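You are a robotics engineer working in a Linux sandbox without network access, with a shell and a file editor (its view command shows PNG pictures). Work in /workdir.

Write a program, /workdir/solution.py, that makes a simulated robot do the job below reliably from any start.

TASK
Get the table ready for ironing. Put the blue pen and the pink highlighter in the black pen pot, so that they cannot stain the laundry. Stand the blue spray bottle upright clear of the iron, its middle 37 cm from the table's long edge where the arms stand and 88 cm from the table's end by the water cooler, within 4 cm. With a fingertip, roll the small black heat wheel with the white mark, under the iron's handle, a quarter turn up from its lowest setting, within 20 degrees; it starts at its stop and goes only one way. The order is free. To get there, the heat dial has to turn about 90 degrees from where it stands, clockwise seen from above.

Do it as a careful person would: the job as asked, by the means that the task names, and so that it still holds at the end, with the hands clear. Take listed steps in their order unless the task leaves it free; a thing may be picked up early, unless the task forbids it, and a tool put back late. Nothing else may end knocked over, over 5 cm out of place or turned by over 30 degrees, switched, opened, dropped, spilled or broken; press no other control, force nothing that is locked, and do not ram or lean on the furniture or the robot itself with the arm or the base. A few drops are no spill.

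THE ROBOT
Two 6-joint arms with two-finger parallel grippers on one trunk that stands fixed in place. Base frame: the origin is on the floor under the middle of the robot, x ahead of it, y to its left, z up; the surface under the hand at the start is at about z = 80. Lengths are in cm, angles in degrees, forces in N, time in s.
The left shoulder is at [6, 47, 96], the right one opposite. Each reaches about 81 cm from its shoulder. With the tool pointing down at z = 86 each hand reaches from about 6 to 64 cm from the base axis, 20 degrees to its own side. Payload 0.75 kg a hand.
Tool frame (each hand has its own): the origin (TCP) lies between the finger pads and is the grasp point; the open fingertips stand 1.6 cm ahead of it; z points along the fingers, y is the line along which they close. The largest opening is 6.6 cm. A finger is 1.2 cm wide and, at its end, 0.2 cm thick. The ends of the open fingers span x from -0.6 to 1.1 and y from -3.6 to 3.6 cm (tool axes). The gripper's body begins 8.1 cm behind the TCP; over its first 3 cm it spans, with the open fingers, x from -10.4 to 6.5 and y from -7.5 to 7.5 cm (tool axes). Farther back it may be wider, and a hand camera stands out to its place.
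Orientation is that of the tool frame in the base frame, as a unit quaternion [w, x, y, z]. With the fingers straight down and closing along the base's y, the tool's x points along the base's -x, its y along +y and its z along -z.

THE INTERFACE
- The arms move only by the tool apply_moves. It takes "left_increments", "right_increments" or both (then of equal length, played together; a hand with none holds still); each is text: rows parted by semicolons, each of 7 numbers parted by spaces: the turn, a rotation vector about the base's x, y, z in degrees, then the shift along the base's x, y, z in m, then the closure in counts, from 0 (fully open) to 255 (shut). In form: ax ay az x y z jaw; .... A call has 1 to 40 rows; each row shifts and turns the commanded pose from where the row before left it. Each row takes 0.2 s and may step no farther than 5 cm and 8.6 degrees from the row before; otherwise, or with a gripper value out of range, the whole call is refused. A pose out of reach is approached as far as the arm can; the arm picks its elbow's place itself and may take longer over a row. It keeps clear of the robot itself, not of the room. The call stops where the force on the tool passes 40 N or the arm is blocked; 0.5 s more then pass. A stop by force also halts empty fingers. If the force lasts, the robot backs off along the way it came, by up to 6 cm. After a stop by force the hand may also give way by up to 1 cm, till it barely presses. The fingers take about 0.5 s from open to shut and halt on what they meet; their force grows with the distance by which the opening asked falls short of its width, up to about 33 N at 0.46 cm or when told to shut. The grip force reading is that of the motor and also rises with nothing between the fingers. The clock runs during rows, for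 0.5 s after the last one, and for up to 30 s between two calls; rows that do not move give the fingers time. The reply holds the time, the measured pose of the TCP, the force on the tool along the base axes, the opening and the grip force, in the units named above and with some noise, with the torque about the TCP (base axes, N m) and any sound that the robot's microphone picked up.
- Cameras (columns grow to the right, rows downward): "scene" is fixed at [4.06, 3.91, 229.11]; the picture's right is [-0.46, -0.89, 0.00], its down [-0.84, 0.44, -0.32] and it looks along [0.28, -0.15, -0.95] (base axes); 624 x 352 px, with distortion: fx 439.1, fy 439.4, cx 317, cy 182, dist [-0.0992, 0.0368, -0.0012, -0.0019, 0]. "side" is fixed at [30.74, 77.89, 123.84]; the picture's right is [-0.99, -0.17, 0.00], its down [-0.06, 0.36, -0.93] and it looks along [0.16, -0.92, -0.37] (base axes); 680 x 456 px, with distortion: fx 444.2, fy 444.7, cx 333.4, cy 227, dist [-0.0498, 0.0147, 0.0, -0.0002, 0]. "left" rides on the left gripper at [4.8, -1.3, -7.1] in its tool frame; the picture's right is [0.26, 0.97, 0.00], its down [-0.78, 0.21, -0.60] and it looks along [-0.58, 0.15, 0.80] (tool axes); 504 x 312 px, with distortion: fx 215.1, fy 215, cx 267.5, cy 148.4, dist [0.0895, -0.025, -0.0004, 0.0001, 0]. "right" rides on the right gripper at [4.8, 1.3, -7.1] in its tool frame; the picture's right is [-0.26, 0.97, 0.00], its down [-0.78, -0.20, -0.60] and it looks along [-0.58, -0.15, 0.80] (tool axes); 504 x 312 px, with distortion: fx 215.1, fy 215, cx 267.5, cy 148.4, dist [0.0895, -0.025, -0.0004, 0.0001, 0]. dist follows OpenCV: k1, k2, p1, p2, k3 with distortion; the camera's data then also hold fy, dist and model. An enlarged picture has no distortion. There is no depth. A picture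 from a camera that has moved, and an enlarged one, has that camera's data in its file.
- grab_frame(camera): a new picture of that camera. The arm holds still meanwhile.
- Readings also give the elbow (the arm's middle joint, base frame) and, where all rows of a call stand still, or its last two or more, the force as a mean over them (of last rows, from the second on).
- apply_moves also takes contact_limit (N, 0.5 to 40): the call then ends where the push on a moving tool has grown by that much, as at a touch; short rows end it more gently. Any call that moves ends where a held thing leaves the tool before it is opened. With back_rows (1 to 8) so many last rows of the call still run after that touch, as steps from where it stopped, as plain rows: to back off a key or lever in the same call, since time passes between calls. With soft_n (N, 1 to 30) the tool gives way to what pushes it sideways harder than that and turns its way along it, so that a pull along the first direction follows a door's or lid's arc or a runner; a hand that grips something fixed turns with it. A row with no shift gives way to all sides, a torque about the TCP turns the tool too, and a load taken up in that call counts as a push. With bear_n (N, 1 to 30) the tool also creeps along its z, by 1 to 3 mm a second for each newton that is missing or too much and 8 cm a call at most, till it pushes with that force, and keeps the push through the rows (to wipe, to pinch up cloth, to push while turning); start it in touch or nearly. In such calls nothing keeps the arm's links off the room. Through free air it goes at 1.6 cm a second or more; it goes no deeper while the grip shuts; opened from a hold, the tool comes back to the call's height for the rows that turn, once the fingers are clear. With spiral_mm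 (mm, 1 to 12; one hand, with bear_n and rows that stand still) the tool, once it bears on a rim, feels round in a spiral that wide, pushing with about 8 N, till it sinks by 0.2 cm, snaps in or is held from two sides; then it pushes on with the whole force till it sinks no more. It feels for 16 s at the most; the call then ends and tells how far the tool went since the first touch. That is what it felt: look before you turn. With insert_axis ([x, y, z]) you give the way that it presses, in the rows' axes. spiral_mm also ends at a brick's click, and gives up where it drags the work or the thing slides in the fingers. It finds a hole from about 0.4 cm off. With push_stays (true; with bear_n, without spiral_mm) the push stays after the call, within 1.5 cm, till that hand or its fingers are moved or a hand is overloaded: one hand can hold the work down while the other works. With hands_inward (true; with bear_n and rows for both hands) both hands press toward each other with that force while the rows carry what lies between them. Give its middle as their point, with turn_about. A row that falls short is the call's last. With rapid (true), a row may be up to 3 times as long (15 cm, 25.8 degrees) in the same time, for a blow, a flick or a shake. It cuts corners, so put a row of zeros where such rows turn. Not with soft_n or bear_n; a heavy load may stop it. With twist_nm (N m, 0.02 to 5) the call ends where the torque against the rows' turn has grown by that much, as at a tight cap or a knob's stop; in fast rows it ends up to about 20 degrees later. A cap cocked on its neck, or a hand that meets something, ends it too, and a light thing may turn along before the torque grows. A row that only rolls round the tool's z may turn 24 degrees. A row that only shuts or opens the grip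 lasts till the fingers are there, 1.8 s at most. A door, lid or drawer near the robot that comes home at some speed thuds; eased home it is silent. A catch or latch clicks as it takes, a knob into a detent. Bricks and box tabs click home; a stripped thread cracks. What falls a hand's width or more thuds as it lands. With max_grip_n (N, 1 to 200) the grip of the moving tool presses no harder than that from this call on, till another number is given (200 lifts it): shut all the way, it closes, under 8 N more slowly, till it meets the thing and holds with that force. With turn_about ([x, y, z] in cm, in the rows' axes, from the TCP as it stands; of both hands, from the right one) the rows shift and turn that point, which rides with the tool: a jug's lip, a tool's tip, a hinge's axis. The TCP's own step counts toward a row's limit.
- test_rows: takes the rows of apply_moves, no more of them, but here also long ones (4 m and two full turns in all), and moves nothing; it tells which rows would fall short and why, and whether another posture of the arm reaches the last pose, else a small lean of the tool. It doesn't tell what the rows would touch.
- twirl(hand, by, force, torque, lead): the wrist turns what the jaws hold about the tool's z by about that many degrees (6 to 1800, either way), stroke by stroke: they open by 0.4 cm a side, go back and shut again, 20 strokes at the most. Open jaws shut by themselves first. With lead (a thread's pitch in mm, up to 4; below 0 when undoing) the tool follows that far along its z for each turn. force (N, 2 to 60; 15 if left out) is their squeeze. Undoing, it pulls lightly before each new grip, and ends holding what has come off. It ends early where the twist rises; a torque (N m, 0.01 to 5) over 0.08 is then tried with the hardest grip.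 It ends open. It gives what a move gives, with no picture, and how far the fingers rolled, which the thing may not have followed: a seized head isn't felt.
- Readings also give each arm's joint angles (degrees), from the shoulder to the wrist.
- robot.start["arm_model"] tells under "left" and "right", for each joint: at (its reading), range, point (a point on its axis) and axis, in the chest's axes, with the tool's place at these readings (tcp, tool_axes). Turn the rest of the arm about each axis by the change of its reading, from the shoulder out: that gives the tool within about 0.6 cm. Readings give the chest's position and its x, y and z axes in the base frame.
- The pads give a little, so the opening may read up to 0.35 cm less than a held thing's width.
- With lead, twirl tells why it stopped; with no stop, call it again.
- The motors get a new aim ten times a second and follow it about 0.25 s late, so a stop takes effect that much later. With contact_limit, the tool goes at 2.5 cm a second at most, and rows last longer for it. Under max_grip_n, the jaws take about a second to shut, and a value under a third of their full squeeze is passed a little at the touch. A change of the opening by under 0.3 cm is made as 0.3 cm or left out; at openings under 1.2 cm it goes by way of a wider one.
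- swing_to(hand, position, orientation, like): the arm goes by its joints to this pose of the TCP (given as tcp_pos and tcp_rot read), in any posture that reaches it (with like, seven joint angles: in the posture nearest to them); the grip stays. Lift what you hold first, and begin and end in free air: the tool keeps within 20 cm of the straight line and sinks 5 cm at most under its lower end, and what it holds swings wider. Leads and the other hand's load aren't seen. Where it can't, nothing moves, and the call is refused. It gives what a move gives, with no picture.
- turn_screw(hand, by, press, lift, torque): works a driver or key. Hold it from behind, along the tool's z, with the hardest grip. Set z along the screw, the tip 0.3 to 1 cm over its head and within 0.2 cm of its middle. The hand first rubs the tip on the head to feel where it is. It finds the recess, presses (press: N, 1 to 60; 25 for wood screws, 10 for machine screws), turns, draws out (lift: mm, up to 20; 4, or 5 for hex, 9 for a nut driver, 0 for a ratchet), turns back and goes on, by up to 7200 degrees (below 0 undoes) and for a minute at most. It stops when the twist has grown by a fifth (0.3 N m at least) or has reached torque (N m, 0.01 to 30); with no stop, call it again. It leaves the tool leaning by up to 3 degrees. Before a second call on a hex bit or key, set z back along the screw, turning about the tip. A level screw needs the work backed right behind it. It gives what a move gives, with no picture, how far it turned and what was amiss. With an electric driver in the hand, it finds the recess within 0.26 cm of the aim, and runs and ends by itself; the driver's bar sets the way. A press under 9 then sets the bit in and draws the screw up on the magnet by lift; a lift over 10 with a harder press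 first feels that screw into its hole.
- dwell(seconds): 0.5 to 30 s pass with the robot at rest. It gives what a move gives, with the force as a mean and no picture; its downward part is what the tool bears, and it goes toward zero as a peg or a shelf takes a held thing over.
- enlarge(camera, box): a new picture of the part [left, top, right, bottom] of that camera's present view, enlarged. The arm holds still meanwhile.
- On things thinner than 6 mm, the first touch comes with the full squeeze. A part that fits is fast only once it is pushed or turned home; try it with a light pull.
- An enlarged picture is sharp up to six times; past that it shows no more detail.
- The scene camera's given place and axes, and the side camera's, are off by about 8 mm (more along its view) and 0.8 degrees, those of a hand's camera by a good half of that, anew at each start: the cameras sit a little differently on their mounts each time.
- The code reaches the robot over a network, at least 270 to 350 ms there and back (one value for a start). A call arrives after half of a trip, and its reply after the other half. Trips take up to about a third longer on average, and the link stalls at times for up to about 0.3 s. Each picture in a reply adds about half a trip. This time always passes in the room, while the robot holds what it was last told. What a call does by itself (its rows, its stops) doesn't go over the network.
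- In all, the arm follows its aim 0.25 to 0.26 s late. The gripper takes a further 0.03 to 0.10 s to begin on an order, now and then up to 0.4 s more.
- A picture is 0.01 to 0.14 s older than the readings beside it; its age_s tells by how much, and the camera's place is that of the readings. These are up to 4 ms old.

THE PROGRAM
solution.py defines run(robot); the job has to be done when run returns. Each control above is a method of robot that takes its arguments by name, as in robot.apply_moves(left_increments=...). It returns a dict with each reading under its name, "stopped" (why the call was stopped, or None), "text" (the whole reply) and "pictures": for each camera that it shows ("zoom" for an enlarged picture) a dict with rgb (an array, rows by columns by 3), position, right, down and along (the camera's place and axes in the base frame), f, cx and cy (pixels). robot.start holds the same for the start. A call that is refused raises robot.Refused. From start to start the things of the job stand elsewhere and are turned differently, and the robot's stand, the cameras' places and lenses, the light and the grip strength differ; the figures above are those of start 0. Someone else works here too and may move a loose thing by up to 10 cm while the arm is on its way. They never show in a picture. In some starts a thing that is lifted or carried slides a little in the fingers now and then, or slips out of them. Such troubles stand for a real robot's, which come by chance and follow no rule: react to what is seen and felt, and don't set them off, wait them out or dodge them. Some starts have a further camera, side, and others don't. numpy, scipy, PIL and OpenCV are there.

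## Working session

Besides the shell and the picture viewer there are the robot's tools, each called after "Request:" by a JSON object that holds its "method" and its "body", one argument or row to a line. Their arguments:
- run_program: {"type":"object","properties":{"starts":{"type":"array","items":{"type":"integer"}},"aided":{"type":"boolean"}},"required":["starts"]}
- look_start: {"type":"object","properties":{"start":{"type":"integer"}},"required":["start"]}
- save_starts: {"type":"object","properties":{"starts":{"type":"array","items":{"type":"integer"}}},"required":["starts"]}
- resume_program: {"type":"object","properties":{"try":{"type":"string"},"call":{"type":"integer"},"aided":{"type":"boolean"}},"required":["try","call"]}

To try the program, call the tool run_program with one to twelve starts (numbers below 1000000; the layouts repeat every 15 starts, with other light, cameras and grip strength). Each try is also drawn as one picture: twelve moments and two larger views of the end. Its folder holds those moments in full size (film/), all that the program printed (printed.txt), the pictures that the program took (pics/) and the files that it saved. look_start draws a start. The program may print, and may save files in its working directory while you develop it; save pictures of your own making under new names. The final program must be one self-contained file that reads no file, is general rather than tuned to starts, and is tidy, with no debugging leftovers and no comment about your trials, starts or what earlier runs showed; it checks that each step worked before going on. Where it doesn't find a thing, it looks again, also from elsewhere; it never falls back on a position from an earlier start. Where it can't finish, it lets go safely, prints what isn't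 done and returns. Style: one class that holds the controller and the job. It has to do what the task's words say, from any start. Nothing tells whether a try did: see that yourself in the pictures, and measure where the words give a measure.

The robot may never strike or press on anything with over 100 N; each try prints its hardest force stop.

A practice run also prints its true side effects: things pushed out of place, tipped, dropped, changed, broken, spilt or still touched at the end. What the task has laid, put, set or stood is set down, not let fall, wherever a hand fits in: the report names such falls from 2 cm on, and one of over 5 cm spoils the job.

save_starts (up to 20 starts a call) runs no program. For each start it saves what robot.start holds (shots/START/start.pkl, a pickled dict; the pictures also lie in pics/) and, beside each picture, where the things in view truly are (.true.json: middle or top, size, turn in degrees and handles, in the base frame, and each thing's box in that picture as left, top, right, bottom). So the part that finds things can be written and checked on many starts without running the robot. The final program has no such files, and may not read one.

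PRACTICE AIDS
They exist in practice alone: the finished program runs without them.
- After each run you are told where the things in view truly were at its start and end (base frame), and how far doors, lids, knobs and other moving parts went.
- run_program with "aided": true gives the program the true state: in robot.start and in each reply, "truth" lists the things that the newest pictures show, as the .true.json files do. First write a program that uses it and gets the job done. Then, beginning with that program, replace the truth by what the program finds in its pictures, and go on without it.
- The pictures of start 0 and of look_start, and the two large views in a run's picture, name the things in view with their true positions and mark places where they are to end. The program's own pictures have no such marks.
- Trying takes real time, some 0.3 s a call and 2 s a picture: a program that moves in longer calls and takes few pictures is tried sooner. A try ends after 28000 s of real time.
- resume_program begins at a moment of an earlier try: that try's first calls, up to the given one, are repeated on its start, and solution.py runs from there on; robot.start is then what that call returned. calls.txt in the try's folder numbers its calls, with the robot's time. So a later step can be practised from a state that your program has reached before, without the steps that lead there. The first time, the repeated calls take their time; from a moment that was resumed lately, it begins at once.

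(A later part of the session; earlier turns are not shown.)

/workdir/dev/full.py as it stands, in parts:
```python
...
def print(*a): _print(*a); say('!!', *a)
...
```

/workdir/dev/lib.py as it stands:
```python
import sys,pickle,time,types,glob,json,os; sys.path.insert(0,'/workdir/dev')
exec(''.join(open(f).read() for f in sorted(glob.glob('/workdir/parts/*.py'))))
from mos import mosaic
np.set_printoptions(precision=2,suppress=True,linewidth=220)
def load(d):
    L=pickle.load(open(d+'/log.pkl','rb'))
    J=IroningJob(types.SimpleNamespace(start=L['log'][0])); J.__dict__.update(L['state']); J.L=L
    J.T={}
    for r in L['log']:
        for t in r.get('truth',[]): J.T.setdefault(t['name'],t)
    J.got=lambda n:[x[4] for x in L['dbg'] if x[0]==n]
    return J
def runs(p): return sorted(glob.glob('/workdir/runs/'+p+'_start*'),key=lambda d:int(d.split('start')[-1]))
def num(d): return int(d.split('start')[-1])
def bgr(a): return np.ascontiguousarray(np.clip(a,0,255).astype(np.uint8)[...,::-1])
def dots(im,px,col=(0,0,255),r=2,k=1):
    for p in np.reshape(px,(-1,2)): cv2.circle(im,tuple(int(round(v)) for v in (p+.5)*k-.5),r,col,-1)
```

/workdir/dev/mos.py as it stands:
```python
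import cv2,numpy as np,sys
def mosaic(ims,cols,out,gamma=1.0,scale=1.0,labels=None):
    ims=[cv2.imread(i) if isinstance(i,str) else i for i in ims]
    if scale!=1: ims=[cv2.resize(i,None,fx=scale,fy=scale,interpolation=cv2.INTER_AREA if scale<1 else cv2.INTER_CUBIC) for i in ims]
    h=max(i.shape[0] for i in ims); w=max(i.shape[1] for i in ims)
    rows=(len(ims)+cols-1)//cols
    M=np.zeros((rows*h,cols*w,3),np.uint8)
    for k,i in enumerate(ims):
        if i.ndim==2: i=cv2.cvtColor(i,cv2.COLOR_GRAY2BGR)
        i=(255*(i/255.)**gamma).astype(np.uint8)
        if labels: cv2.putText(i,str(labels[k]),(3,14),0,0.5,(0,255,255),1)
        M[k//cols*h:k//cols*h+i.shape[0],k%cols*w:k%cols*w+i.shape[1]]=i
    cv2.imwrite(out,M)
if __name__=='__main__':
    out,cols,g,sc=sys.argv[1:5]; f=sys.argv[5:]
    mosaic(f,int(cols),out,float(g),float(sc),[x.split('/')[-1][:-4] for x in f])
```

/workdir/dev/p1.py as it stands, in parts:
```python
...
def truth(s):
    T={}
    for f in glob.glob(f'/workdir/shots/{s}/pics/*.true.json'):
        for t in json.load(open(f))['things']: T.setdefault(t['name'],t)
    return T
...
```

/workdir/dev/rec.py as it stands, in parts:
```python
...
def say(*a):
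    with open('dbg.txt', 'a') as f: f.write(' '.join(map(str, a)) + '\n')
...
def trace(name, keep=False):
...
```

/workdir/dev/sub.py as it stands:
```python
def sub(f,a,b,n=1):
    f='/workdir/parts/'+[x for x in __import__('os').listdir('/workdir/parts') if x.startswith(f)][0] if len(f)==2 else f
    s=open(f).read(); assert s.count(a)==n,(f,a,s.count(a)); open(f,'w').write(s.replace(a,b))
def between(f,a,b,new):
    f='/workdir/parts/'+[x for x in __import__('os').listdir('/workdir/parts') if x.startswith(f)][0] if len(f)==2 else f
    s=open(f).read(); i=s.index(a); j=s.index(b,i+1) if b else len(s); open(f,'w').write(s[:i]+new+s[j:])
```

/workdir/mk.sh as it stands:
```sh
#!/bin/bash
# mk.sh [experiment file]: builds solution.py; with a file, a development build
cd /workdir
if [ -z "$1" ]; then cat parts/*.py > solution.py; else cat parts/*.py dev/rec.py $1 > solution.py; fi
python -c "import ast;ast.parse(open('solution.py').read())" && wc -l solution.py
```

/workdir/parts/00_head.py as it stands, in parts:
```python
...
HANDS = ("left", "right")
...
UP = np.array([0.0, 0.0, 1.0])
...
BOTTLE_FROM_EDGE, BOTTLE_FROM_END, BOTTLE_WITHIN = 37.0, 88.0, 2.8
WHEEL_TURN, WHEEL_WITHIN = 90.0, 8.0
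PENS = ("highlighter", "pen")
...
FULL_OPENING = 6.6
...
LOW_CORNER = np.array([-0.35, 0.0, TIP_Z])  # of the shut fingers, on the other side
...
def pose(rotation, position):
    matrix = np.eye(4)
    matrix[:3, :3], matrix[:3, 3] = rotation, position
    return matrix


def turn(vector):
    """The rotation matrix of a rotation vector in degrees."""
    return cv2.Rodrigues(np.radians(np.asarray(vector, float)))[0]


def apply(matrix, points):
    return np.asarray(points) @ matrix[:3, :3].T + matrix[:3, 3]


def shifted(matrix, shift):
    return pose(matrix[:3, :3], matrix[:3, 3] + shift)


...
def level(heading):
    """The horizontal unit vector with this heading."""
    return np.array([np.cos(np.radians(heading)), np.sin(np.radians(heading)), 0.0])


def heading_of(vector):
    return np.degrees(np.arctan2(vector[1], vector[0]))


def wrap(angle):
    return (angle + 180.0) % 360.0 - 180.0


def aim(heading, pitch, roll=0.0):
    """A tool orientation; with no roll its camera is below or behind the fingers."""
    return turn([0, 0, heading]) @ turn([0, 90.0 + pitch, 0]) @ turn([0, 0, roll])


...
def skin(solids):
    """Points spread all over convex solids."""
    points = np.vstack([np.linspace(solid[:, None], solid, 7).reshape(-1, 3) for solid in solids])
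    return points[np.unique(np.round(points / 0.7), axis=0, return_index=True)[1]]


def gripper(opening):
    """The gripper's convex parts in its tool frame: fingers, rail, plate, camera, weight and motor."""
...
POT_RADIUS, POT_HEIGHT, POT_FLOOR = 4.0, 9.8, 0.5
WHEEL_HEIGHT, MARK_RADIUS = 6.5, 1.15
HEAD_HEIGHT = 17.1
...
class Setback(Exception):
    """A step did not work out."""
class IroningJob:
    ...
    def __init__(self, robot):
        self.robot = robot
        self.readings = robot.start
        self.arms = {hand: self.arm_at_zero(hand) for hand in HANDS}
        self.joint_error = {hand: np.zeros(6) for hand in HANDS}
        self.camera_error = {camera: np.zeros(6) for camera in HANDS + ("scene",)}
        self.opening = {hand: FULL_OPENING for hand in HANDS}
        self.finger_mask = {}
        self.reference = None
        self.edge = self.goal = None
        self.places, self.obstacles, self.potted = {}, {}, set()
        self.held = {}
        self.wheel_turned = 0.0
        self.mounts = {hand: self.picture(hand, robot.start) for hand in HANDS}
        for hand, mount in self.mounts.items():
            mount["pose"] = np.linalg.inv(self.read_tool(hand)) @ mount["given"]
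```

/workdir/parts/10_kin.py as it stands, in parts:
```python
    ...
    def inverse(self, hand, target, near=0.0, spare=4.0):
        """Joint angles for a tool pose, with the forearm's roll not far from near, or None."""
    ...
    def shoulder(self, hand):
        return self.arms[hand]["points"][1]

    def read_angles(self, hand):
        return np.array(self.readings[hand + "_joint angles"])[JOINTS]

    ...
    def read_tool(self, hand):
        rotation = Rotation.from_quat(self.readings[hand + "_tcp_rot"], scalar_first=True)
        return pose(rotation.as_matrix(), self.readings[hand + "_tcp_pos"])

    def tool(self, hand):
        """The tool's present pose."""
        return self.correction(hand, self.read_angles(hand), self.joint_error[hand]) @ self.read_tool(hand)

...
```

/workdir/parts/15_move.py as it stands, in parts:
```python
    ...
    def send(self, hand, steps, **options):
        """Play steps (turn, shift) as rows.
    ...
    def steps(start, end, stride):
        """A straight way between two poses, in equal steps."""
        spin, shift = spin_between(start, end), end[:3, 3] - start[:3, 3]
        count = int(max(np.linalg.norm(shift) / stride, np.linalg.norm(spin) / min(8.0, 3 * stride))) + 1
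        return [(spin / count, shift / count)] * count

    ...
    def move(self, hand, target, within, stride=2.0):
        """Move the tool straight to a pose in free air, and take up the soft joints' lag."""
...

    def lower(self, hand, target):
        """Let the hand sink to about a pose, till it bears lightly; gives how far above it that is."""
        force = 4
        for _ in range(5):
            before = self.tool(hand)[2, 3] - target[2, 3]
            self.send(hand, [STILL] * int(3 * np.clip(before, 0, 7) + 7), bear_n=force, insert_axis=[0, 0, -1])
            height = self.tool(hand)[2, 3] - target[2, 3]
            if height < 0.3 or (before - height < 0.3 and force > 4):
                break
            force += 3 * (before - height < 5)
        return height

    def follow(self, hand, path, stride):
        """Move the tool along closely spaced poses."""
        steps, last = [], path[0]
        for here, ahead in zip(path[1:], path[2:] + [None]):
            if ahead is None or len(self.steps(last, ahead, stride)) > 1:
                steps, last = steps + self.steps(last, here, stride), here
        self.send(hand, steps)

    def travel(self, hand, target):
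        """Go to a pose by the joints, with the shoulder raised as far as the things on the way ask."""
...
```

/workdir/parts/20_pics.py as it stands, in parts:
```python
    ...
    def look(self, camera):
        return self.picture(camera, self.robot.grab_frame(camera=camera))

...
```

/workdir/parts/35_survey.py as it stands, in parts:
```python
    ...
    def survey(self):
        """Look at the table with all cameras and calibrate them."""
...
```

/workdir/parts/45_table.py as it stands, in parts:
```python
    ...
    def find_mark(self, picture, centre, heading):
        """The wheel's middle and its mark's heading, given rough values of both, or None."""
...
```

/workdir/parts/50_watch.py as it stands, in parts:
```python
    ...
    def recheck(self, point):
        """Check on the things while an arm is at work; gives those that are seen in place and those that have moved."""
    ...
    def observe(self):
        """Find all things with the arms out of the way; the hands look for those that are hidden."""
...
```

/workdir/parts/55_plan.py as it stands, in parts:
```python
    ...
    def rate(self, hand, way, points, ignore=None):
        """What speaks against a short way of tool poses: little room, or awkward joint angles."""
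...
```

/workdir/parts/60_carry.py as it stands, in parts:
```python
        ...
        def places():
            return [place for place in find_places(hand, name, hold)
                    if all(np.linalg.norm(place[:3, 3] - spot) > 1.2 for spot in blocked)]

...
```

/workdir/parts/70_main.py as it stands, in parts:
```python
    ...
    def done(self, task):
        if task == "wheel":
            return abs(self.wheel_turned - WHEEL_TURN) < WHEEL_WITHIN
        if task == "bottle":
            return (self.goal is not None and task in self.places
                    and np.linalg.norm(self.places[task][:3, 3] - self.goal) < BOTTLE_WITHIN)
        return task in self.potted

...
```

```bash
cd /workdir && cat > dev/b2.py <<'E'
exec(open('/workdir/dev/lib.py').read())
d=sys.argv[1]; h=sys.argv[2]; lo,hi=int(sys.argv[3]),int(sys.argv[4])
J=load(d); J.readings=J.L['log'][0]; C=J.read_tool(h); q0=J.read_angles(h)
for n,r in enumerate(J.L['log']):
    a=r['args']
    if h+'_increments' not in a: continue
    for row in a[h+'_increments'].split(';'):
        v=np.array(row.split(),float); C=pose(turn(v[:3])@C[:3,:3],C[:3,3]+100*v[3:6])
    J.readings=r; T=J.read_tool(h); q=J.read_angles(h)
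    qc=J.inverse(h,C,near=q[3],spare=-30); qr=J.inverse(h,T,near=q[3],spare=-30)
    if lo<=n<=hi and qc is not None: print(n,'dq',np.round(q-q0,1),'lag',np.round(qc-qr,2),'xyz',np.round((C-T)[:3,3],2),'bear' if 'bear_n' in a else '',r['stopped'] or '')
    q0=q
E
python dev/b2.py runs/016_start5 right 25 92 | sed 's/  */ /g'; python dev/b2.py runs/014_start2 right 48 62 | sed 's/  */ /g'
```

```text
26 dq [ 63.9 14.5 -12.5 0.7 -2.4 -0.4] lag [-0.09 0.53 0.13 0.85 -0.91 -0.49] xyz [ 0.24 0.41 -0.39] 
28 dq [ 11. 22.8 -22.6 -0.9 -4.1 74.9] lag [-0.47 -0.67 1.51 0.9 -2.76 -0.45] xyz [ 0.38 0.21 -0.19] 
30 dq [-14.7 0. 15.2 -3. -64.2 88.6] lag [ 0.05 -1.8 2.42 -2.14 -3.78 2.23] xyz [-0.1 -0.27 1.12] 
32 dq [ 9.5 -18.1 10.1 1.9 53.1 -236. ] lag [ 0.31 -1.48 0.38 -0.53 0.23 -0.1 ] xyz [-0.41 -0.24 0.83] 
33 dq [ 0.4 -0.7 0.5 0. 1.1 -5.9] lag [ 0.19 -1.57 0.62 -0.51 -0.05 -0.13] xyz [-0.36 -0.32 0.76] 
35 dq [ 3.2 7. -1.3 5.5 -43. -84.8] lag [ 0.47 -0.04 0.54 -1.57 -2.02 0.92] xyz [0.2 0.27 0.1 ] 
37 dq [-18.8 16. -19.3 -3.2 -2. 2.1] lag [ 0.37 -0.23 0.35 -2.24 -2.1 2.23] xyz [0.34 0.06 0.56] 
39 dq [-49.7 -35.9 23.8 -1.3 60.7 150. ] lag [-0.91 -1.38 1.36 0.93 -0.64 -0.3 ] xyz [-0.52 0.11 0.03] 
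40 dq [-4.4 -2.9 2.5 0.4 4.3 11.9] lag [-0.88 -1.68 1.49 0.97 -0.52 -0.38] xyz [-0.61 0.3 0.06] 
48 dq [ 62.3 40.7 -6.7 -49. -73.1 -99.9] lag [ 0.64 0.25 -0.21 -3.76 0.11 3.16] xyz [0.2 0.37 0.37] 
49 dq [-2.3 9.4 -9.3 -3.1 -3.1 -0.3] lag [ 0.4 0.22 -0.25 -4.21 0.01 4.33] xyz [0.3 0.2 0.45] 
51 dq [-0.6 3.5 -4.4 0.9 -0.3 -0.9] lag [ 0.16 0.51 -1.01 -2.8 0.41 3.07] xyz [0.47 0.02 0.44] 
52 dq [-2.3 6.3 -6.9 3.7 -0.6 -4.3] lag [ 0.17 0.45 -1.08 -3.11 0.11 2.98] xyz [0.52 0.06 0.6 ] 
53 dq [ 0. 1.1 -0.3 -4.5 -2. 4.7] lag [ 0.21 1.49 0.01 -3.52 0.34 3.81] xyz [-0.04 -0.18 -1.45] 
55 dq [ 1.1 0.4 -0.6 -0.7 0.8 1.1] lag [ 0.47 1.75 -0.65 -2.68 1.08 3.05] xyz [-0.05 0.03 -1.43] 
56 dq [ 0. -0.1 -1.8 7.6 3.3 -8.2] lag [ 0.45 -1.34 -0. -3.84 0.29 4.05] xyz [0.27 0.15 2.03] 
57 dq [ 0. -2.8 -1.9 15.7 8.2 -29.8] lag [ 0.24 -3.35 0.92 -3.39 -1.04 3.44] xyz [ 0.33 -0.04 3.81] 
58 dq [-0.1 -1.7 0. -2.3 -0.2 2.1] lag [ 0.31 -3.15 1.27 -3.3 -0.76 3.23] xyz [ 0.02 -0.09 3.28] 
59 dq [-1.1 2.2 -2.2 0.6 -1.5 -1.1] lag [-0.23 -0.18 0.29 -3.4 -1.24 3.14] xyz [ 0.52 -0.49 0.59] 
60 dq [-1. 3.1 -1.7 0.3 -0.3 -1. ] lag [ 0.26 0.04 0.12 -3.37 -0.93 3.43] xyz [0.33 0.02 0.39] 
61 dq [ 0.4 0.5 -0.7 -0.1 0.4 0.4] lag [ 0.41 -0.14 0.53 -3.27 -0.87 3.29] xyz [0.14 0.14 0.28] 
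62 dq [ 0.1 0.8 0.6 -3.1 -2.7 3.4] lag [ 0.29 0.92 1.11 -2.92 -0.65 3.19] xyz [-0.26 -0.09 -1.52] 
64 dq [ 1.1 -0.3 0.5 -1.3 0.2 1.7] lag [ 0.41 1.35 0.22 -2.43 0.01 2.94] xyz [-0.19 0.05 -1.53] 
65 dq [ 0.1 -0.1 -1.4 3.7 4. -3.9] lag [ 0.35 -1.22 -0.38 -2.29 -0.06 2.18] xyz [0.35 0.19 2.01] 
66 dq [ 0.5 -9.1 17.4 -20.3 -9.4 35.5] lag [ 0.46 -2. -0.07 -3.54 0.43 3.46] xyz [0.26 0.21 2.75] 
67 dq [-2.6 4. -7.1 6. -3.1 -8.2] lag [-0.63 0.58 -1.38 -3.66 0.25 3.68] xyz [ 0.88 -0.92 0.69] 
68 dq [-1.8 2.7 -1.8 -0.2 0. 0.2] lag [ 0.2 0.62 -1.52 -2.88 0.78 2.86] xyz [ 0.53 -0.05 0.56] 
69 dq [ 0.6 0.3 -0.5 0.6 0.7 -0.7] lag [ 0.41 0.52 -1.21 -2.67 0.67 2.77] xyz [0.36 0.21 0.46] 
70 dq [ 0.1 0. -0.3 1.4 0.4 -0.9] lag [ 0.46 0.34 -0.58 -3.88 0.11 3.55] xyz [0.29 0.25 0.41] 
71 dq [ 0.1 1.5 0.2 -4.3 -1.5 4.5] lag [ 0.45 1.03 -0.11 -4.48 -0.08 4.54] xyz [ 0.07 0.2 -0.7 ] 
73 dq [ 0.8 -1.1 3.1 -5. -0.7 5.1] lag [ 0.92 0.14 0.68 -3.72 0.52 4.68] xyz [-0.37 0.58 -0.32] 
74 dq [ 0.5 -1. 0.1 7.3 2.7 -7.2] lag [ 0.5 -2.07 -0.51 -3.65 0.36 3.74] xyz [0.52 0.36 3.19] 
75 dq [ 2.9 -7.2 9.6 -21.3 -2.9 7.9] lag [ 0.52 -2.34 0.32 -4.22 0.63 3.88] xyz [0.1 0.28 2.96] 
76 dq [-1.5 6.5 -8.8 2.3 -0.8 -3.9] lag [ 0.47 0.59 -1.14 -4.21 0.94 4.22] xyz [0.41 0.25 0.59] 
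77 dq [ 0. 3. -2. 0.8 0.4 -0.7] lag [ 0.41 0.66 -1.2 -3.79 1.06 3.87] xyz [0.41 0.16 0.48] 
79 dq [-0.1 0.1 -0.1 -0.3 0. 0.3] lag [ 0.21 0.23 -0.36 -4.35 0.7 4.34] xyz [ 0.29 -0.07 0.45] 
80 dq [-0.1 0. 0. -0.4 -0.4 0.3] lag [-0.05 -0.15 0.28 -4.77 0.72 4.78] xyz [ 0.23 -0.47 0.48] 
81 dq [-0.1 0. 0.7 -0.9 -0.8 0.9] lag [-0.4 -0.57 0.37 -4.39 0.87 4.24] xyz [ 0.34 -0.89 0.86] 
84 dq [-0.1 0. -0.2 1.8 0. -2.3] lag [-0.47 0.34 -1.16 -4.22 1.12 4.22] xyz [ 0.78 -0.9 0.85] 
85 dq [-0.2 0.4 -1.2 1.5 0.1 -1.5] lag [-0.54 0.82 -1.75 -3.41 1.22 3.34] xyz [ 0.88 -0.94 0.61] 
86 dq [-0.1 0.9 -1.9 2.2 0.3 -2.6] lag [-0.52 0.82 -1.64 -3.76 1.12 3.71] xyz [ 0.84 -0.95 0.55] 
88 dq [ 0.1 1.4 -2.8 1.6 1.6 -1.2] lag [ 0.51 0.64 -1.27 -3.85 0.99 3.67] xyz [0.37 0.25 0.53] 
89 dq [ 2.5 -11.9 15. -4.5 1.5 5.9] lag [ 0.45 -2.03 -0.03 -3.43 0.96 3.46] xyz [0.18 0.12 2.76] 
90 dq [ 0. -2.2 0.5 0.9 0.3 -0.9] lag [ 0.33 -2.19 0.31 -4.27 0.46 4.35] xyz [0.12 0.03 2.81] 
48 dq [ 69.4 37.1 -1. -53.4 -68.3 -86.5] lag [ 0.45 0.7 -0.53 -3.21 -0.05 2.61] xyz [0.38 0.39 0.15] 
49 dq [-2.7 9.1 -7.8 -3.9 -4.4 0.7] lag [ 0.12 0.73 -0.7 -3.93 0.03 3.59] xyz [0.59 0.1 0.25] 
51 dq [-4.2 8.4 -8.9 1.6 -2.7 -3.6] lag [ 0.24 0.76 -1.15 -3.61 0.4 3.5 ] xyz [0.58 0.15 0.38] 
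52 dq [ 0. 1.4 -0.3 -4.3 -1.2 4.4] lag [ 0.28 -0.63 -0.86 0.77 1.55 -1. ] xyz [0.12 0.03 1.13] bear 
53 dq [ 0.7 0. 0.1 -1.1 0. 1.7] lag [ 0.45 -0.85 -0.64 1.24 2.1 -1.55] xyz [-0.08 0. 1.14] bear 
54 dq [ 0.8 0.1 0.1 -0.6 0.6 0.8] lag [ 0.5 -0.7 -0.92 1.43 2.26 -1.65] xyz [-0.05 0.06 1.14] bear 
55 dq [ 0.7 1.1 -2.2 1.6 1. -1.4] lag [ 0.49 -0.56 -1.19 1.46 2.28 -1.83] xyz [0. 0.11 1.15] bear 
56 dq [ 0. -0.2 -0.6 3.8 1.4 -4.3] lag [ 0.49 -2.27 -1.31 1.09 2.24 -1.54] xyz [0.18 0.26 3.21] 
57 dq [ 1.5 -8.2 9.2 0.1 1.1 1.1] lag [ 0.63 -3.54 -1.62 1.38 2.85 -1.61] xyz [0.1 0.23 4.58] 
58 dq [ 0.1 -1.3 0.3 0.5 0.7 0. ] lag [ 0.58 -3.54 -1.74 0.72 2.51 -1.23] xyz [0.17 0.24 4.78] 
60 dq [-3.2 4.8 -6.3 0.5 -2.6 -2. ] lag [ 0.1 -1.13 -2.17 0.63 1.58 -1.45] xyz [0.6 0.08 2.63] 
61 dq [-0.5 2.5 -0.7 -0.9 -1. 0.1] lag [ 0.21 -1.04 -2.4 1.34 2.08 -2.06] xyz [0.6 0.15 2.56] 
62 dq [ 0. 1.8 -0.5 -5.6 -1.7 5.9] lag [ 0.21 -2.96 -1.84 7. 3.7 -8.13] xyz [-0.03 -0.14 3.53] bear 
```

```bash
cd /workdir && cat dev/p1.py; python - <<'E'
import json,glob
for s in range(15):
    T={}
    for f in glob.glob(f'shots/{s}/pics/*.true.json'):
        d=json.load(open(f)); d=d if isinstance(d,list) else d.get('things',d.get('truth'))
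        for t in d: T.setdefault(t['name'],t)
    c=lambda n:[round(v) for v in T[n]['centre'][:2]] if n in T else None
    print(s,'iron',c('black iron'),'pot',c('pen pot'),'pen',c('pen'),'hl',c('highlighter'),'bottle',c('blue spray bottle'))
E
```

```text
exec(open('/workdir/dev/lib.py').read())
exec(open('/workdir/dev/rec.py').read().split('class Rec')[0])
def truth(s):
    T={}
    for f in glob.glob(f'/workdir/shots/{s}/pics/*.true.json'):
        for t in json.load(open(f))['things']: T.setdefault(t['name'],t)
    return T
N={'pen':'pen','highlighter':'highlighter','pot':'pen pot','bottle':'blue spray bottle','iron':'heat dial'}
def setup(s):
    J=IroningJob(types.SimpleNamespace(start=pickle.load(open(f'/workdir/shots/{s}/start.pkl','rb')))); T=truth(s)
    o=np.array(T['packing table']['top'])-[84,17,80]; J.edge=pose(np.eye(3),[23+o[0],0,80]); J.goal=np.array([60,27,80.])+o
    for n,tn in N.items(): J.set_place(n,pose(turn({'bottle':90,'iron':90,'pot':0}.get(n,T[tn].get('yaw'))*UP),[*T[tn]['centre'][:2],80]))
    return J
if __name__=='__main__':
  for s in map(int,sys.argv[1:]):
    J=setup(s)
    for n in J.open_tasks()[:3]:
        t=time.time()
        try: h,hold,ho=J.plan(n)
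        except Setback as e: print(s,n,e); continue
        G=J.places[n]@hold; g=J.gaps(J.way_to(n,G),skin(gripper(6.6 if n=='bottle' else THICKNESS[n]+3)),n).min(); c0=J.best_transfer(h,n,J.places[n])[0]
        c,P=J.best_drop(h,n,hold,J.handover_places(h,n) if ho else J.goal_places(h,n,hold)); D=P@hold
        g2=J.gaps(J.way_down(P,hold),skin(gripper(THICKNESS[n]+1.5)+[apply(np.linalg.inv(hold),x) for x in solids_of(n)]),n).min()
        print(s,n[:3],h[0],'HO' if ho else '','%.1f'%c0,brief(G),J.inverse(h,G).round().astype(int),'g%.1f'%g,'->',brief(D),J.inverse(h,D).round().astype(int),'g%.1f c%.1f %.0fs'%(g2,c,time.time()-t))
        if n!='bottle':
            J.potted.add(n); hd=heading_of(D[:3,2]); R=aim(hd,-53-90); P=pose(R,J.places['pot'][:3,3]-2.9*level(hd)+.9*UP+HALF_LENGTH[n]*R[:,0]-THICKNESS[n]/2*R[:,2])
        J.set_place(n,P)
0 iron None pot [44, 16] pen [40, 28] hl [45, -4] bottle [51, -5]
1 iron None pot [46, -4] pen [39, 16] hl [34, -23] bottle [51, -15]
2 iron None pot [42, 8] pen [48, 34] hl [32, -21] bottle [51, -5]
3 iron None pot [45, 15] pen [48, 29] hl [43, -30] bottle [51, -5]
4 iron None pot [44, 8] pen [34, 23] hl [36, -15] bottle [51, -5]
5 iron None pot [48, 4] pen [38, 17] hl [41, -25] bottle [56, -10]
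6 iron None pot [43, 14] pen [42, 25] hl [42, -9] bottle [56, -5]
7 iron None pot [44, -3] pen [38, 14] hl [53, -32] bottle [51, -15]
8 iron None pot [41, 13] pen [50, 32] hl [42, -32] bottle [51, -5]
9 iron None pot [47, 2] pen [47, 37] hl [42, -27] bottle [56, -5]
10 iron None pot [41, 6] pen [41, 22] hl [41, -22] bottle [51, 0]
11 iron None pot [49, 9] pen [45, 19] hl [34, -20] bottle [51, -10]
12 iron None pot [44, 18] pen [44, 40] hl [36, -18] bottle [51, 0]
13 iron None pot [45, 10] pen [50, 30] hl [47, -15] bottle [56, -5]
14 iron None pot [46, 13] pen [50, 27] hl [35, -26] bottle [51, -5]
```

```bash
cd /workdir && cat dev/sub.py && cat > parts/65_wheel.py <<'E'

    # --------------------------------------------------------- the heat wheel

    def wheel_centre(self):
        return self.places["iron"][:3, 3] + WHEEL_HEIGHT * UP

    def wheel_turn(self):
        """How far the wheel has turned on the iron since its mark was first seen."""
        if self.first_mark is None:
            return 0.0
        return wrap(heading_of(self.places["iron"][:3, 0]) + self.first_mark - self.mark)

    @staticmethod
    def beside_wheel(centre, heading, back, side=1.0):
        """The tool's pose with one fingertip beside the wheel's rim, or drawn back from there.

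        Pushed forward, the finger on the left (side 1) rolls the wheel clockwise.
        """
        rotation, outward = aim(heading, WHEEL_PITCH, 180), side * level(heading + 90)
        tip = centre + (WHEEL_RADIUS + RIM_GAP + min(back / 4, 1.5)) * outward - 0.5 * level(heading) - 0.65 * UP
        return pose(rotation, tip - FULL_OPENING / 2 * outward - rotation @ LOW_CORNER - back * rotation[:, 2])

    def plan_wheel(self):
        """The hand and its heading for reaching in under the iron's handle from the side."""
        options, centre, iron = [], self.wheel_centre(), self.places["iron"]
        for hand, skew in itertools.product(HANDS, (0, -6, 6, -12)):
            heading = heading_of(iron[:3, 1] * np.sign(iron[:3, 1] @ (centre - self.shoulder(hand)))) + skew
            way = [self.beside_wheel(centre, heading, back) for back in (14, 7, 0)]
            options.append((self.rate(hand, way, skin(gripper(FULL_OPENING)), "iron") + abs(skew) / 10, hand, heading))
        cost, hand, heading = min(options, key=cost_of)
        if cost == np.inf:
            raise Setback("no hand can reach the heat wheel")
        return hand, heading

    def read_wheel(self, hand, centre):
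        """Note the mark's heading as a hand's camera sees it; gives the wheel's middle."""
        iron = heading_of(self.places["iron"][:3, 0])
        found = self.find_mark(self.look(hand), centre, iron - self.wheel_turn())
        if found is None:
            raise Setback("the heat wheel's mark is not seen")
        centre, self.mark = found
        if self.first_mark is None:
            self.first_mark = wrap(self.mark - iron)
        return centre

    def stroke(self, hand, centre, heading, angle, press):
        """Lay a fingertip against the wheel's rim, roll the wheel by about an angle and draw back."""
        side = np.sign(angle)
        start, outward = self.beside_wheel(centre, heading, 0, side), side * level(heading + 90)
        self.move(hand, self.beside_wheel(centre, heading, 6, side), 1.0)
        self.creep(hand, start)
        for shift in -(RIM_GAP + press) * outward, np.radians(abs(angle)) * WHEEL_RADIUS * level(heading):
            self.send(hand, self.steps(start, shifted(start, shift), 0.3))
        self.send(hand, self.steps(start, shifted(start, (press + 1.6) * outward), 0.5))
        self.creep(hand, self.beside_wheel(centre, heading, 6, side))

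    def turn_wheel(self):
        """Roll the wheel stroke by stroke, pressing harder where it doesn't follow."""
        hand, heading = self.plan_wheel()
        centre, press = self.wheel_centre(), 0.6
        self.opening[hand] = FULL_OPENING
        self.travel(hand, self.beside_wheel(centre, heading, 14))
        if self.recheck(centre)[1]:
            raise Setback("something has been moved")
        self.move(hand, self.beside_wheel(centre, heading, 6), 1.0)
        centre = self.read_wheel(hand, centre)
        for _ in range(6):
            before = self.wheel_turn()
            if abs(WHEEL_TURN - before) < WHEEL_WITHIN / 2:
                break
            angle = np.clip(WHEEL_TURN - before, -LONGEST_STROKE, LONGEST_STROKE)
            self.stroke(hand, centre, heading, angle, press)
            centre = self.read_wheel(hand, centre)
            if (self.wheel_turn() - before) / angle < 0.4:
                press = min(press + 0.4, 1.8)
        self.move(hand, self.beside_wheel(centre, heading, 14), 2.0)
E
cat > /tmp/ed.py <<'E'
exec(open('/workdir/dev/sub.py').read())
sub('00','WHEEL_TURN, WHEEL_WITHIN = 90.0, 8.0','WHEEL_TURN, WHEEL_WITHIN = 90.0, 14.0\nWHEEL_PITCH, RIM_GAP, LONGEST_STROKE = 32.0, 0.35, 52.0')
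sub('00','WHEEL_HEIGHT, MARK_RADIUS = 6.5, 1.15','WHEEL_HEIGHT, WHEEL_RADIUS, MARK_RADIUS = 6.5, 1.9, 1.15')
sub('00','        self.wheel_turned = 0.0\n','        self.first_mark = self.mark = None\n')
sub('15','    def lower(self','''    def creep(self, hand, target):
        """Move straight to a pose in short legs, so that the joints' slack cannot lead the tool astray."""
        start = self.tool(hand)
        for share in np.linspace(0, 1, len(self.steps(start, target, 0.8)) + 1)[1:]:
            self.send(hand, self.steps(self.tool(hand), between(start, target, share), 1.0))

    def lower(self''')
sub('70','return abs(self.wheel_turned - WHEEL_TURN) < WHEEL_WITHIN','return "iron" in self.places and abs(self.wheel_turn() - WHEEL_TURN) < WHEEL_WITHIN')
E
python /tmp/ed.py; cat > dev/e6.py <<'E'
for n in ('find_mark',): trace(n,True)
for n in ('stroke',): trace(n)
def experiment(j):
    j.survey(); j.observe(); j.turn_wheel(); j.observe(); say('turn',j.wheel_turn(),j.robot.truth['wheel'],j.robot.truth['iron'])
E
./mk.sh dev/e6.py
```

```text
def sub(f,a,b,n=1):
    f='/workdir/parts/'+[x for x in __import__('os').listdir('/workdir/parts') if x.startswith(f)][0] if len(f)==2 else f
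    s=open(f).read(); assert s.count(a)==n,(f,a,s.count(a)); open(f,'w').write(s.replace(a,b))
def between(f,a,b,new):
    f='/workdir/parts/'+[x for x in __import__('os').listdir('/workdir/parts') if x.startswith(f)][0] if len(f)==2 else f
    s=open(f).read(); i=s.index(a); j=s.index(b,i+1) if b else len(s); open(f,'w').write(s[:i]+new+s[j:])
1309 solution.py
```

Request:
{"method": "run_program", "body": {
  "starts": [5,2],
  "aided": true
}}

```text
start 5: the program ran to its end; ended at 286 s after 192 calls; force stops 0; side effects: none; picture: runs/017_start5/film.png
truly, at the start (base frame, cm): heat dial middle [74.0, -26.0, 86.3], turned to 0.0 degrees (shut 0.0, open 210.0); pen middle [37.7, 16.8, 80.5], turned 22.0 degrees; pen pot middle [48.1, 4.1, 84.9], turned -78.0 degrees; highlighter middle [40.7, -25.3, 80.8], turned 51.0 degrees; blue spray bottle middle [56.0, -10.0, 86.9], turned -90.0 degrees; packing table top [89.0, 12.0, 80.0], turned -90.0 degrees; strip of tape middle [41.5, -84.8, 80.0], turned -90.0 degrees; strip of tape middle [47.5, -84.8, 80.0], turned -90.0 degrees; trigger middle [56.0, -6.5, 94.3], turned to -0.0 degrees (shut 0.0, open 20.0); spray head middle [56.0, -8.9, 89.5], turned -90.0 degrees; strip of tape middle [53.5, -84.8, 80.0], turned -90.0 degrees
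truly, at the end (base frame, cm): heat dial middle [74.0, -26.0, 86.3], turned to 73.9 degrees (shut 0.0, open 210.0); pen middle [37.7, 16.8, 80.5], turned 22.0 degrees; pen pot middle [48.1, 4.1, 84.9], turned -78.0 degrees; highlighter middle [40.7, -25.3, 80.8], turned 51.0 degrees; blue spray bottle middle [56.0, -10.0, 86.9], turned -90.0 degrees; packing table top [89.0, 12.0, 80.0], turned -90.0 degrees; strip of tape middle [41.5, -84.8, 80.0], turned -90.0 degrees; strip of tape middle [47.5, -84.8, 80.0], turned -90.0 degrees
truly, parts that move: heat dial turns from 0 (shut) to 210 (open) degrees: 0 at the start, 0 to 75.2 on the way, 73.9 at the end; trigger turns from 0 (shut) to 20 (open) degrees: -0 at the start, -0 to -0 on the way, -0 at the end

start 2: the program ran to its end; ended at 308 s after 193 calls; force stops 0; side effects: none; picture: runs/017_start2/film.png
truly, at the start (base frame, cm): heat dial middle [69.0, -21.0, 86.3], turned to 0.0 degrees (shut 0.0, open 210.0); pen middle [48.3, 34.1, 80.5], turned 100.0 degrees; pen pot middle [42.4, 8.4, 84.9], turned 173.0 degrees; highlighter middle [31.9, -21.3, 80.8], turned -103.0 degrees; blue spray bottle middle [51.0, -5.0, 86.9], turned -90.0 degrees; packing table top [84.0, 17.0, 80.0], turned -90.0 degrees; strip of tape middle [36.5, -79.8, 80.0], turned -90.0 degrees; strip of tape middle [42.5, -79.8, 80.0], turned -90.0 degrees; trigger middle [51.0, -1.5, 94.3], turned to -0.0 degrees (shut 0.0, open 20.0); spray head middle [51.0, -3.9, 89.5], turned -90.0 degrees; strip of tape middle [48.5, -79.8, 80.0], turned -90.0 degrees; creased handkerchief middle [65.8, -61.3, 80.1], its own corners [[51.8, -48.6, 80.1], [52.8, -73.4, 80.2], [78.2, -73.1, 80.1],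 [77.3, -48.2, 80.1]], 100% lying open
truly, at the end (base frame, cm): heat dial middle [69.1, -21.1, 86.3], turned to 70.9 degrees (shut 0.0, open 210.0); pen middle [48.3, 34.1, 80.5], turned 100.0 degrees; pen pot middle [42.4, 8.4, 84.9], turned 173.0 degrees; highlighter middle [31.9, -21.3, 80.8], turned -103.0 degrees; blue spray bottle middle [51.0, -5.0, 86.9], turned -90.0 degrees; packing table top [84.0, 17.0, 80.0], turned -90.0 degrees; strip of tape middle [36.5, -79.8, 80.0], turned -90.0 degrees; strip of tape middle [42.5, -79.8, 80.0], turned -90.0 degrees; strip of tape middle [48.5, -79.8, 80.0], turned -90.0 degrees
truly, parts that move: heat dial turns from 0 (shut) to 210 (open) degrees: 0 at the start, 0 to 71.7 on the way, 70.9 at the end; trigger turns from 0 (shut) to 20 (open) degrees: -0 at the start, -0 to -0 on the way, -0 at the end
```

```bash
cd /workdir && awk '/find_mark/{p=1} p' runs/017_start5/dbg.txt | grep -v "grab_frame\|enlarge" | sed 's/  */ /g; s/w 6.* q/q/' | cut -c1-130 | head -70; grep "find_mark\|moved\|^turn\|stroke" runs/017_start2/dbg.txt | sed 's/  */ /g'| cut -c1-130
```

```text
= find_mark pic:right [ 74. -26.35 86.5 ] 87.00 -> [[ 74.01 -26.07 86.5 ], 90.45] 0.0s
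> stroke right [ 74.01 -26.07 86.5 ] -3.00 52.00 0.60 
 #54 t123 r rows1 <67.84 -25.64 89.64 h-3 p31.8 r-180> F [-17 -9 6] q [ 27 40 79 -79 24 -87] 
 #55 t124 r rows1 <68.50 -25.76 89.40 h-3 p31.7 r-180> F [-19 -9 4] q [ 26 42 78 -78 24 -88] 
 #56 t125 r rows1 <69.12 -26.00 88.90 h-3 p32.1 r180> F [-18 -8 4] q [ 26 43 76 -76 23 -91] 
 #57 t126 r rows1 <69.90 -26.16 88.61 h-3 p32.0 r-180> F [-19 -9 4] q [ 25 44 74 -75 23 -91] 
 #58 t127 r rows1 <70.47 -26.53 88.10 h-3 p32.0 r180> F [-19 -8 5] q [ 25 46 72 -75 23 -92] 
 #59 t128 r rows1 <70.98 -26.65 87.66 h-3 p31.7 r180> F [-18 -8 7] q [ 24 47 71 -75 23 -92] 
 #60 t129 r rows1 <71.60 -26.74 87.43 h-3 p32.3 r-180> F [-20 -8 6] q [ 24 48 69 -71 23 -96] 
 #61 t130 r rows1 <72.31 -27.08 87.16 h-3 p32.3 r180> F [-20 -7 6] q [ 23 50 66 -69 23 -99] 
 #62 t132 r rows4 <72.41 -27.27 86.79 h-2 p31.6 r-180> F [12 8 -1] q [ 23 50 67 -73 21 -95] 
 #63 t134 r rows6 <73.82 -27.46 87.01 h-2 p31.9 r-180> F [-22 -8 7] q [ 22 52 62 -65 21 -104] 
 * moved wheel [ 74. -26. 86.3 0. 0. -0. ] -> [ 74. -26. 86.3 0. 0. 7.1]
 #64 t136 r rows5 <74.28 -26.16 86.99 h-3 p32.1 r-180> F [-22 -11 6] q [ 23 54 57 -61 24 -108] 
 #65 t137 r rows1 <73.79 -25.94 86.25 h-3 p32.3 r180> F [21 10 -2] q [ 24 54 59 -64 24 -105] 
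 #66 t138 r rows2 <72.67 -25.94 86.33 h-3 p33.5 r180> F [ 22 10 -10] q [ 24 52 62 -64 24 -104] 
 #67 t139 r rows2 <72.31 -25.93 87.54 h-3 p32.0 r-180> F [23 11 -9] q [ 25 50 65 -68 24 -99] 
 #68 t140 r rows2 <71.47 -25.80 88.37 h-3 p32.1 r-180> F [22 11 -8] q [ 25 48 67 -69 24 -98] 
 #69 t142 r rows1 <70.78 -25.75 88.74 h-3 p31.8 r-180> F [22 11 -8] q [ 25 46 70 -72 24 -96] 
 #70 t142 r rows1 <70.23 -25.52 89.10 h-2 p32.0 r-180> F [22 10 -9] q [ 26 45 71 -71 24 -96] 
 #71 t143 r rows1 <69.39 -25.48 89.37 h-3 p31.6 r-180> F [22 10 -8] q [ 26 43 74 -75 24 -92] 
 #72 t144 r rows1 <68.74 -25.46 89.56 h-3 p32.4 r180> F [20 8 -9] q [ 27 42 76 -74 25 -92] 
 #73 t145 r rows1 <67.96 -25.44 89.78 h-3 p32.1 r180> F [20 11 -8] q [ 27 41 78 -77 25 -89] 
 #74 t146 r rows1 <67.21 -25.04 90.31 h-3 p32.0 r-180> F [20 9 -8] q [ 28 39 80 -78 25 -88] 
= find_mark pic:right [ 74.01 -26.07 86.5 ] 87.00 -> [[ 74.01 -26.04 86.5 ], 81.92] 0.0s
> stroke right [ 74.01 -26.04 86.5 ] -3.00 52.00 1.00 
 #76 t148 r rows1 <67.36 -25.41 90.34 h-3 p31.8 r-180> F [-7 -2 -2] q [ 27 39 80 -78 25 -87] 
 #77 t149 r rows2 <68.60 -25.53 91.28 h-2 p30.3 r-179> F [-18 -9 5] q [ 26 40 77 -78 24 -89] 
 #78 t151 r rows3 <69.15 -25.73 89.13 h-3 p32.1 r-180> F [-15 -7 6] q [ 26 43 75 -75 24 -92] 
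 #79 t152 r rows1 <69.70 -26.06 88.70 h-3 p32.1 r-180> F [-18 -8 5] q [ 26 44 74 -75 23 -92] 
 #80 t153 r rows1 <70.31 -26.20 88.25 h-3 p32.0 r-180> F [-20 -8 5] q [ 25 45 72 -75 23 -92] 
 #81 t154 r rows1 <71.03 -26.55 87.88 h-3 p31.6 r180> F [-18 -6 5] q [ 25 47 70 -74 23 -93] 
 #82 t155 r rows1 <71.52 -26.83 87.24 h-3 p31.9 r180> F [-20 -8 5] q [ 24 48 69 -74 23 -94] 
 #83 t156 r rows1 <72.32 -27.04 87.01 h-3 p32.5 r180> F [-19 -8 6] q [ 23 50 66 -69 22 -99] 
 #84 t158 r rows5 <72.41 -27.29 86.55 h-2 p32.3 r-180> F [12 10 -1] q [ 23 50 67 -71 20 -97] 
 #85 t160 r rows6 <73.88 -27.49 86.73 h-1 p32.6 r-179> F [-22 -7 7] q [ 22 52 62 -63 21 -107] 
 * moved wheel [ 74. -26. 86.3 0. 0. 7.6] -> [ 74. -26. 86.3 0. 0. 26.3]
 #86 t162 r rows6 <74.28 -25.96 86.64 h-2 p32.6 r-180> F [-22 -12 6] q [ 23 55 57 -60 24 -110] 
 * moved wheel [ 74. -26. 86.3 0. 0. 26.3] -> [ 74. -26. 86.3 0. 0. 29.4]
 #87 t163 r rows1 <73.94 -25.96 86.27 h-3 p32.7 r180> F [21 10 -3] q [ 24 54 58 -62 24 -107] 
 #88 t164 r rows2 <72.81 -25.66 86.31 h-3 p33.3 r180> F [22 10 -8] q [ 24 52 62 -63 24 -105] 
 #89 t165 r rows2 <72.11 -25.89 87.02 h-3 p33.0 r180> F [24 10 -9] q [ 25 50 65 -66 24 -102] 
 #90 t166 r rows2 <71.51 -25.68 88.09 h-3 p32.5 r-180> F [ 22 9 -10] q [ 25 48 67 -68 24 -100] 
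 #91 t167 r rows1 <70.77 -25.60 88.50 h-3 p32.1 r-180> F [22 11 -9] q [ 25 46 70 -71 24 -96] 
 #92 t168 r rows1 <70.16 -25.46 88.87 h-3 p32.1 r-180> F [22 12 -8] q [ 26 45 72 -72 24 -95] 
 #93 t169 r rows1 <69.42 -25.51 89.21 h-3 p32.0 r-179> F [22 11 -9] q [ 26 43 74 -74 24 -92] 
 #94 t170 r rows1 <68.67 -25.21 89.44 h-3 p32.0 r-180> F [19 9 -9] q [ 27 42 76 -76 24 -91] 
 #95 t172 r rows1 <68.04 -25.26 89.89 h-3 p32.1 r-180> F [21 9 -9] q [ 27 41 78 -76 25 -90] 
 #96 t173 r rows1 <67.32 -25.23 90.39 h-3 p32.0 r180> F [19 10 -7] q [ 28 39 79 -77 26 -89] 
= find_mark pic:right [ 74.01 -26.04 86.5 ] 78.47 -> [[ 74.01 -26.04 86.5 ], 60.21] 0.0s
> stroke right [ 74.01 -26.04 86.5 ] -3.00 52.00 1.00 
 #98 t174 r rows1 <67.42 -25.50 90.44 h-4 p32.0 r180> F [-8 -1 -3] q [ 27 39 80 -77 26 -89] 
 #99 t175 r rows2 <68.72 -25.67 91.28 h-3 p30.7 r-179> F [-19 -9 5] q [ 26 40 77 -76 25 -90] 
 #100 t177 r rows3 <69.12 -25.73 89.13 h-3 p31.7 r-180> F [-18 -8 6] q [ 26 43 76 -76 24 -90] 
 #101 t178 r rows1 <69.84 -26.22 88.63 h-3 p32.1 r180> F [-20 -9 5] q [ 25 44 74 -74 24 -93] 
 #102 t179 r rows1 <70.38 -26.29 88.31 h-3 p32.0 r180> F [-18 -8 6] q [ 25 46 72 -74 24 -93] 
 #103 t180 r rows1 <70.97 -26.52 87.89 h-3 p32.0 r180> F [-19 -8 5] q [ 25 47 70 -74 23 -94] 
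 #104 t181 r rows1 <71.71 -26.93 87.29 h-3 p32.0 r180> F [-20 -7 6] q [ 24 48 69 -73 23 -95] 
 #105 t182 r rows1 <72.25 -27.05 87.02 h-3 p32.2 r180> F [-20 -9 6] q [ 23 49 67 -71 22 -98] 
 #106 t184 r rows5 <72.21 -27.29 86.35 h-2 p32.1 r-180> F [14 10 -4] q [ 23 50 68 -73 20 -95] 
 #107 t186 r rows6 <73.70 -27.45 86.82 h-2 p32.3 r-180> F [-22 -6 5] q [ 22 52 62 -65 21 -105] 
 * moved wheel [ 74. -26. 86.3 0. 0. 29.2] -> [ 74. -26. 86.3 0. 0. 43. ]
 #108 t188 r rows6 <74.16 -25.91 86.99 h-2 p32.2 r-180> F [-22 -12 5] q [ 24 54 57 -61 24 -108] 
 * moved wheel [ 74. -26. 86.3 0. 0. 43. ] -> [ 74. -26. 86.3 0. 0. 46.3]
 #109 t189 r rows1 <73.71 -25.67 86.30 h-3 p32.6 r-180> F [21 10 -3] q [ 24 54 58 -63 24 -106] 
 #110 t190 r rows2 <72.66 -26.03 86.34 h-3 p33.3 r180> F [24 11 -8] q [ 24 52 63 -65 24 -103] 
 #111 t191 r rows2 <72.16 -25.83 87.49 h-3 p32.4 r179> F [22 12 -9] q [ 25 50 65 -67 24 -101] 
 #112 t192 r rows2 <71.43 -25.50 88.32 h-3 p32.1 r-180> F [22 10 -8] q [ 25 48 67 -69 24 -99] 
 #113 t193 r rows1 <70.72 -25.68 88.82 h-3 p32.1 r-180> F [22 11 -9] q [ 25 46 70 -70 24 -96] 
 #114 t194 r rows1 <70.00 -25.32 88.97 h-2 p32.0 r180> F [22 10 -8] q [ 26 45 72 -72 24 -95] 
= find_mark pic:right [ 69.15 -21.4 86.5 ] 88.50 -> [[ 69.94 -21.01 86.5 ], 89.76] 0.0s
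> stroke right [ 69.94 -21.01 86.5 ] -1.50 52.00 0.60 
 * moved wheel [ 69. -21. 86.3 0. 0. -0. ] -> [ 69. -21. 86.3 0. 0. 6.3]
= find_mark pic:right [ 69.94 -21.01 86.5 ] 88.50 -> [[ 69.88 -21.1 86.5 ], 83.69] 0.0s
> stroke right [ 69.88 -21.1 86.5 ] -1.50 52.00 1.00 
 * moved wheel [ 69. -21. 86.3 0. 0. 6.3] -> [ 69. -21. 86.3 0. 0. 26.4]
= find_mark pic:right [ 69.88 -21.1 86.5 ] 82.43 -> [[ 69.93 -21.07 86.5 ], 63.11] 0.0s
> stroke right [ 69.93 -21.07 86.5 ] -1.50 52.00 1.40 
 * moved wheel [ 69. -21. 86.3 0. 0. 25.6] -> [ 69. -21. 86.3 0. 0. 50. ]
= find_mark pic:right [ 69.93 -21.07 86.5 ] 61.85 -> [[ 69.86 -21.07 86.5 ], 36.96] 0.0s
> stroke right [ 69.86 -21.07 86.5 ] -1.50 37.20 1.40 
 * moved wheel [ 69. -21. 86.3 0. 0. 52.5] -> [ 69. -21. 86.3 0. 0. 49.1]
 * moved wheel [ 69. -21. 86.3 0. 0. 49.1] -> [ 69.1 -21. 86.3 0. 0. 65.2]
 * moved wheel [ 69.1 -21. 86.3 0. 0. 65.2] -> [ 69.1 -21. 86.3 0. 0. 71.7]
= find_mark pic:right [ 69.86 -21.07 86.5 ] 35.70 -> [[ 69.9 -21.1 86.5], 17.52] 0.0s
> stroke right [ 69.9 -21.1 86.5] -1.50 17.76 1.40 
= find_mark pic:right [ 69.9 -21.1 86.5] 16.26 -> [[ 69.92 -21.11 86.5 ], 18.53] 0.0s
> stroke right [ 69.92 -21.11 86.5 ] -1.50 18.77 1.80 
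 * moved wheel [ 69.1 -21. 86.3 0. 0. 71.3] -> [ 69.1 -21.1 86.3 0. 0. 64. ]
 * moved wheel [ 69.1 -21.1 86.3 0. 0. 64.7] -> [ 69.1 -21.1 86.3 0. 0. 70.9]
= find_mark pic:right [ 69.92 -21.11 86.5 ] 17.27 -> [[ 69.95 -21.19 86.5 ], 18.20] 0.0s
turn 70.059340308044 [ 69.1 -21.1 86.3 0. 0. 7.09] [ 69.1 -23.5 87. 8.9 0. 0. ]
```

```bash
cd /workdir && cat > dev/e6.py <<'E'
def experiment(j):
    j.survey(); j.observe()
    h,hd=j.plan_wheel(); c=j.wheel_centre(); j.opening[h]=FULL_OPENING; Z=np.zeros(3); X,Y=level(hd),level(hd+90)
    j.travel(h,j.beside_wheel(c,hd,14))
    def st(tag):
        t=apply(j.tool(h),LOW_CORNER+[0,-3.3,0])-c; F=np.array(j.readings[h+'_wrist_force']); u=level(j.read_angles(h)[0]+90)
        say('ST',tag,'s %.2f y %.2f z %.2f'%(t@X,t@Y,t[2]),'Ft %.1f Fz %.0f'%(F@u,F[2]),'TRUE %.1f'%(j.robot.truth['wheel'][5]*10),j.robot.truth['wheel'][:2])
    for press,dz in ((1.2,0),(2.0,0),(1.6,.35)):
        j.move(h,j.beside_wheel(c,hd,6),1); c=j.read_wheel(h,c); say('ST ====',press,dz,c)
        j.creep(h,shifted(j.beside_wheel(c,hd,0),-.6*X+dz*UP)); st('start')
        for k in range(2): j.send(h,[(Z,(.25*(press+.35)*X-(press+.35)/2*Y)/2)]*2); st('press')
        while (apply(j.tool(h),LOW_CORNER)-c)@X<1.3: j.send(h,[(Z,.3*X)]); st('push')
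        j.look(h)
        j.send(h,[(Z,(press+1.6)/4*(Y-.4*X))]*4); st('out')
        j.creep(h,j.beside_wheel(c,hd,6))
E
./mk.sh dev/e6.py
```

```text
1320 solution.py
```

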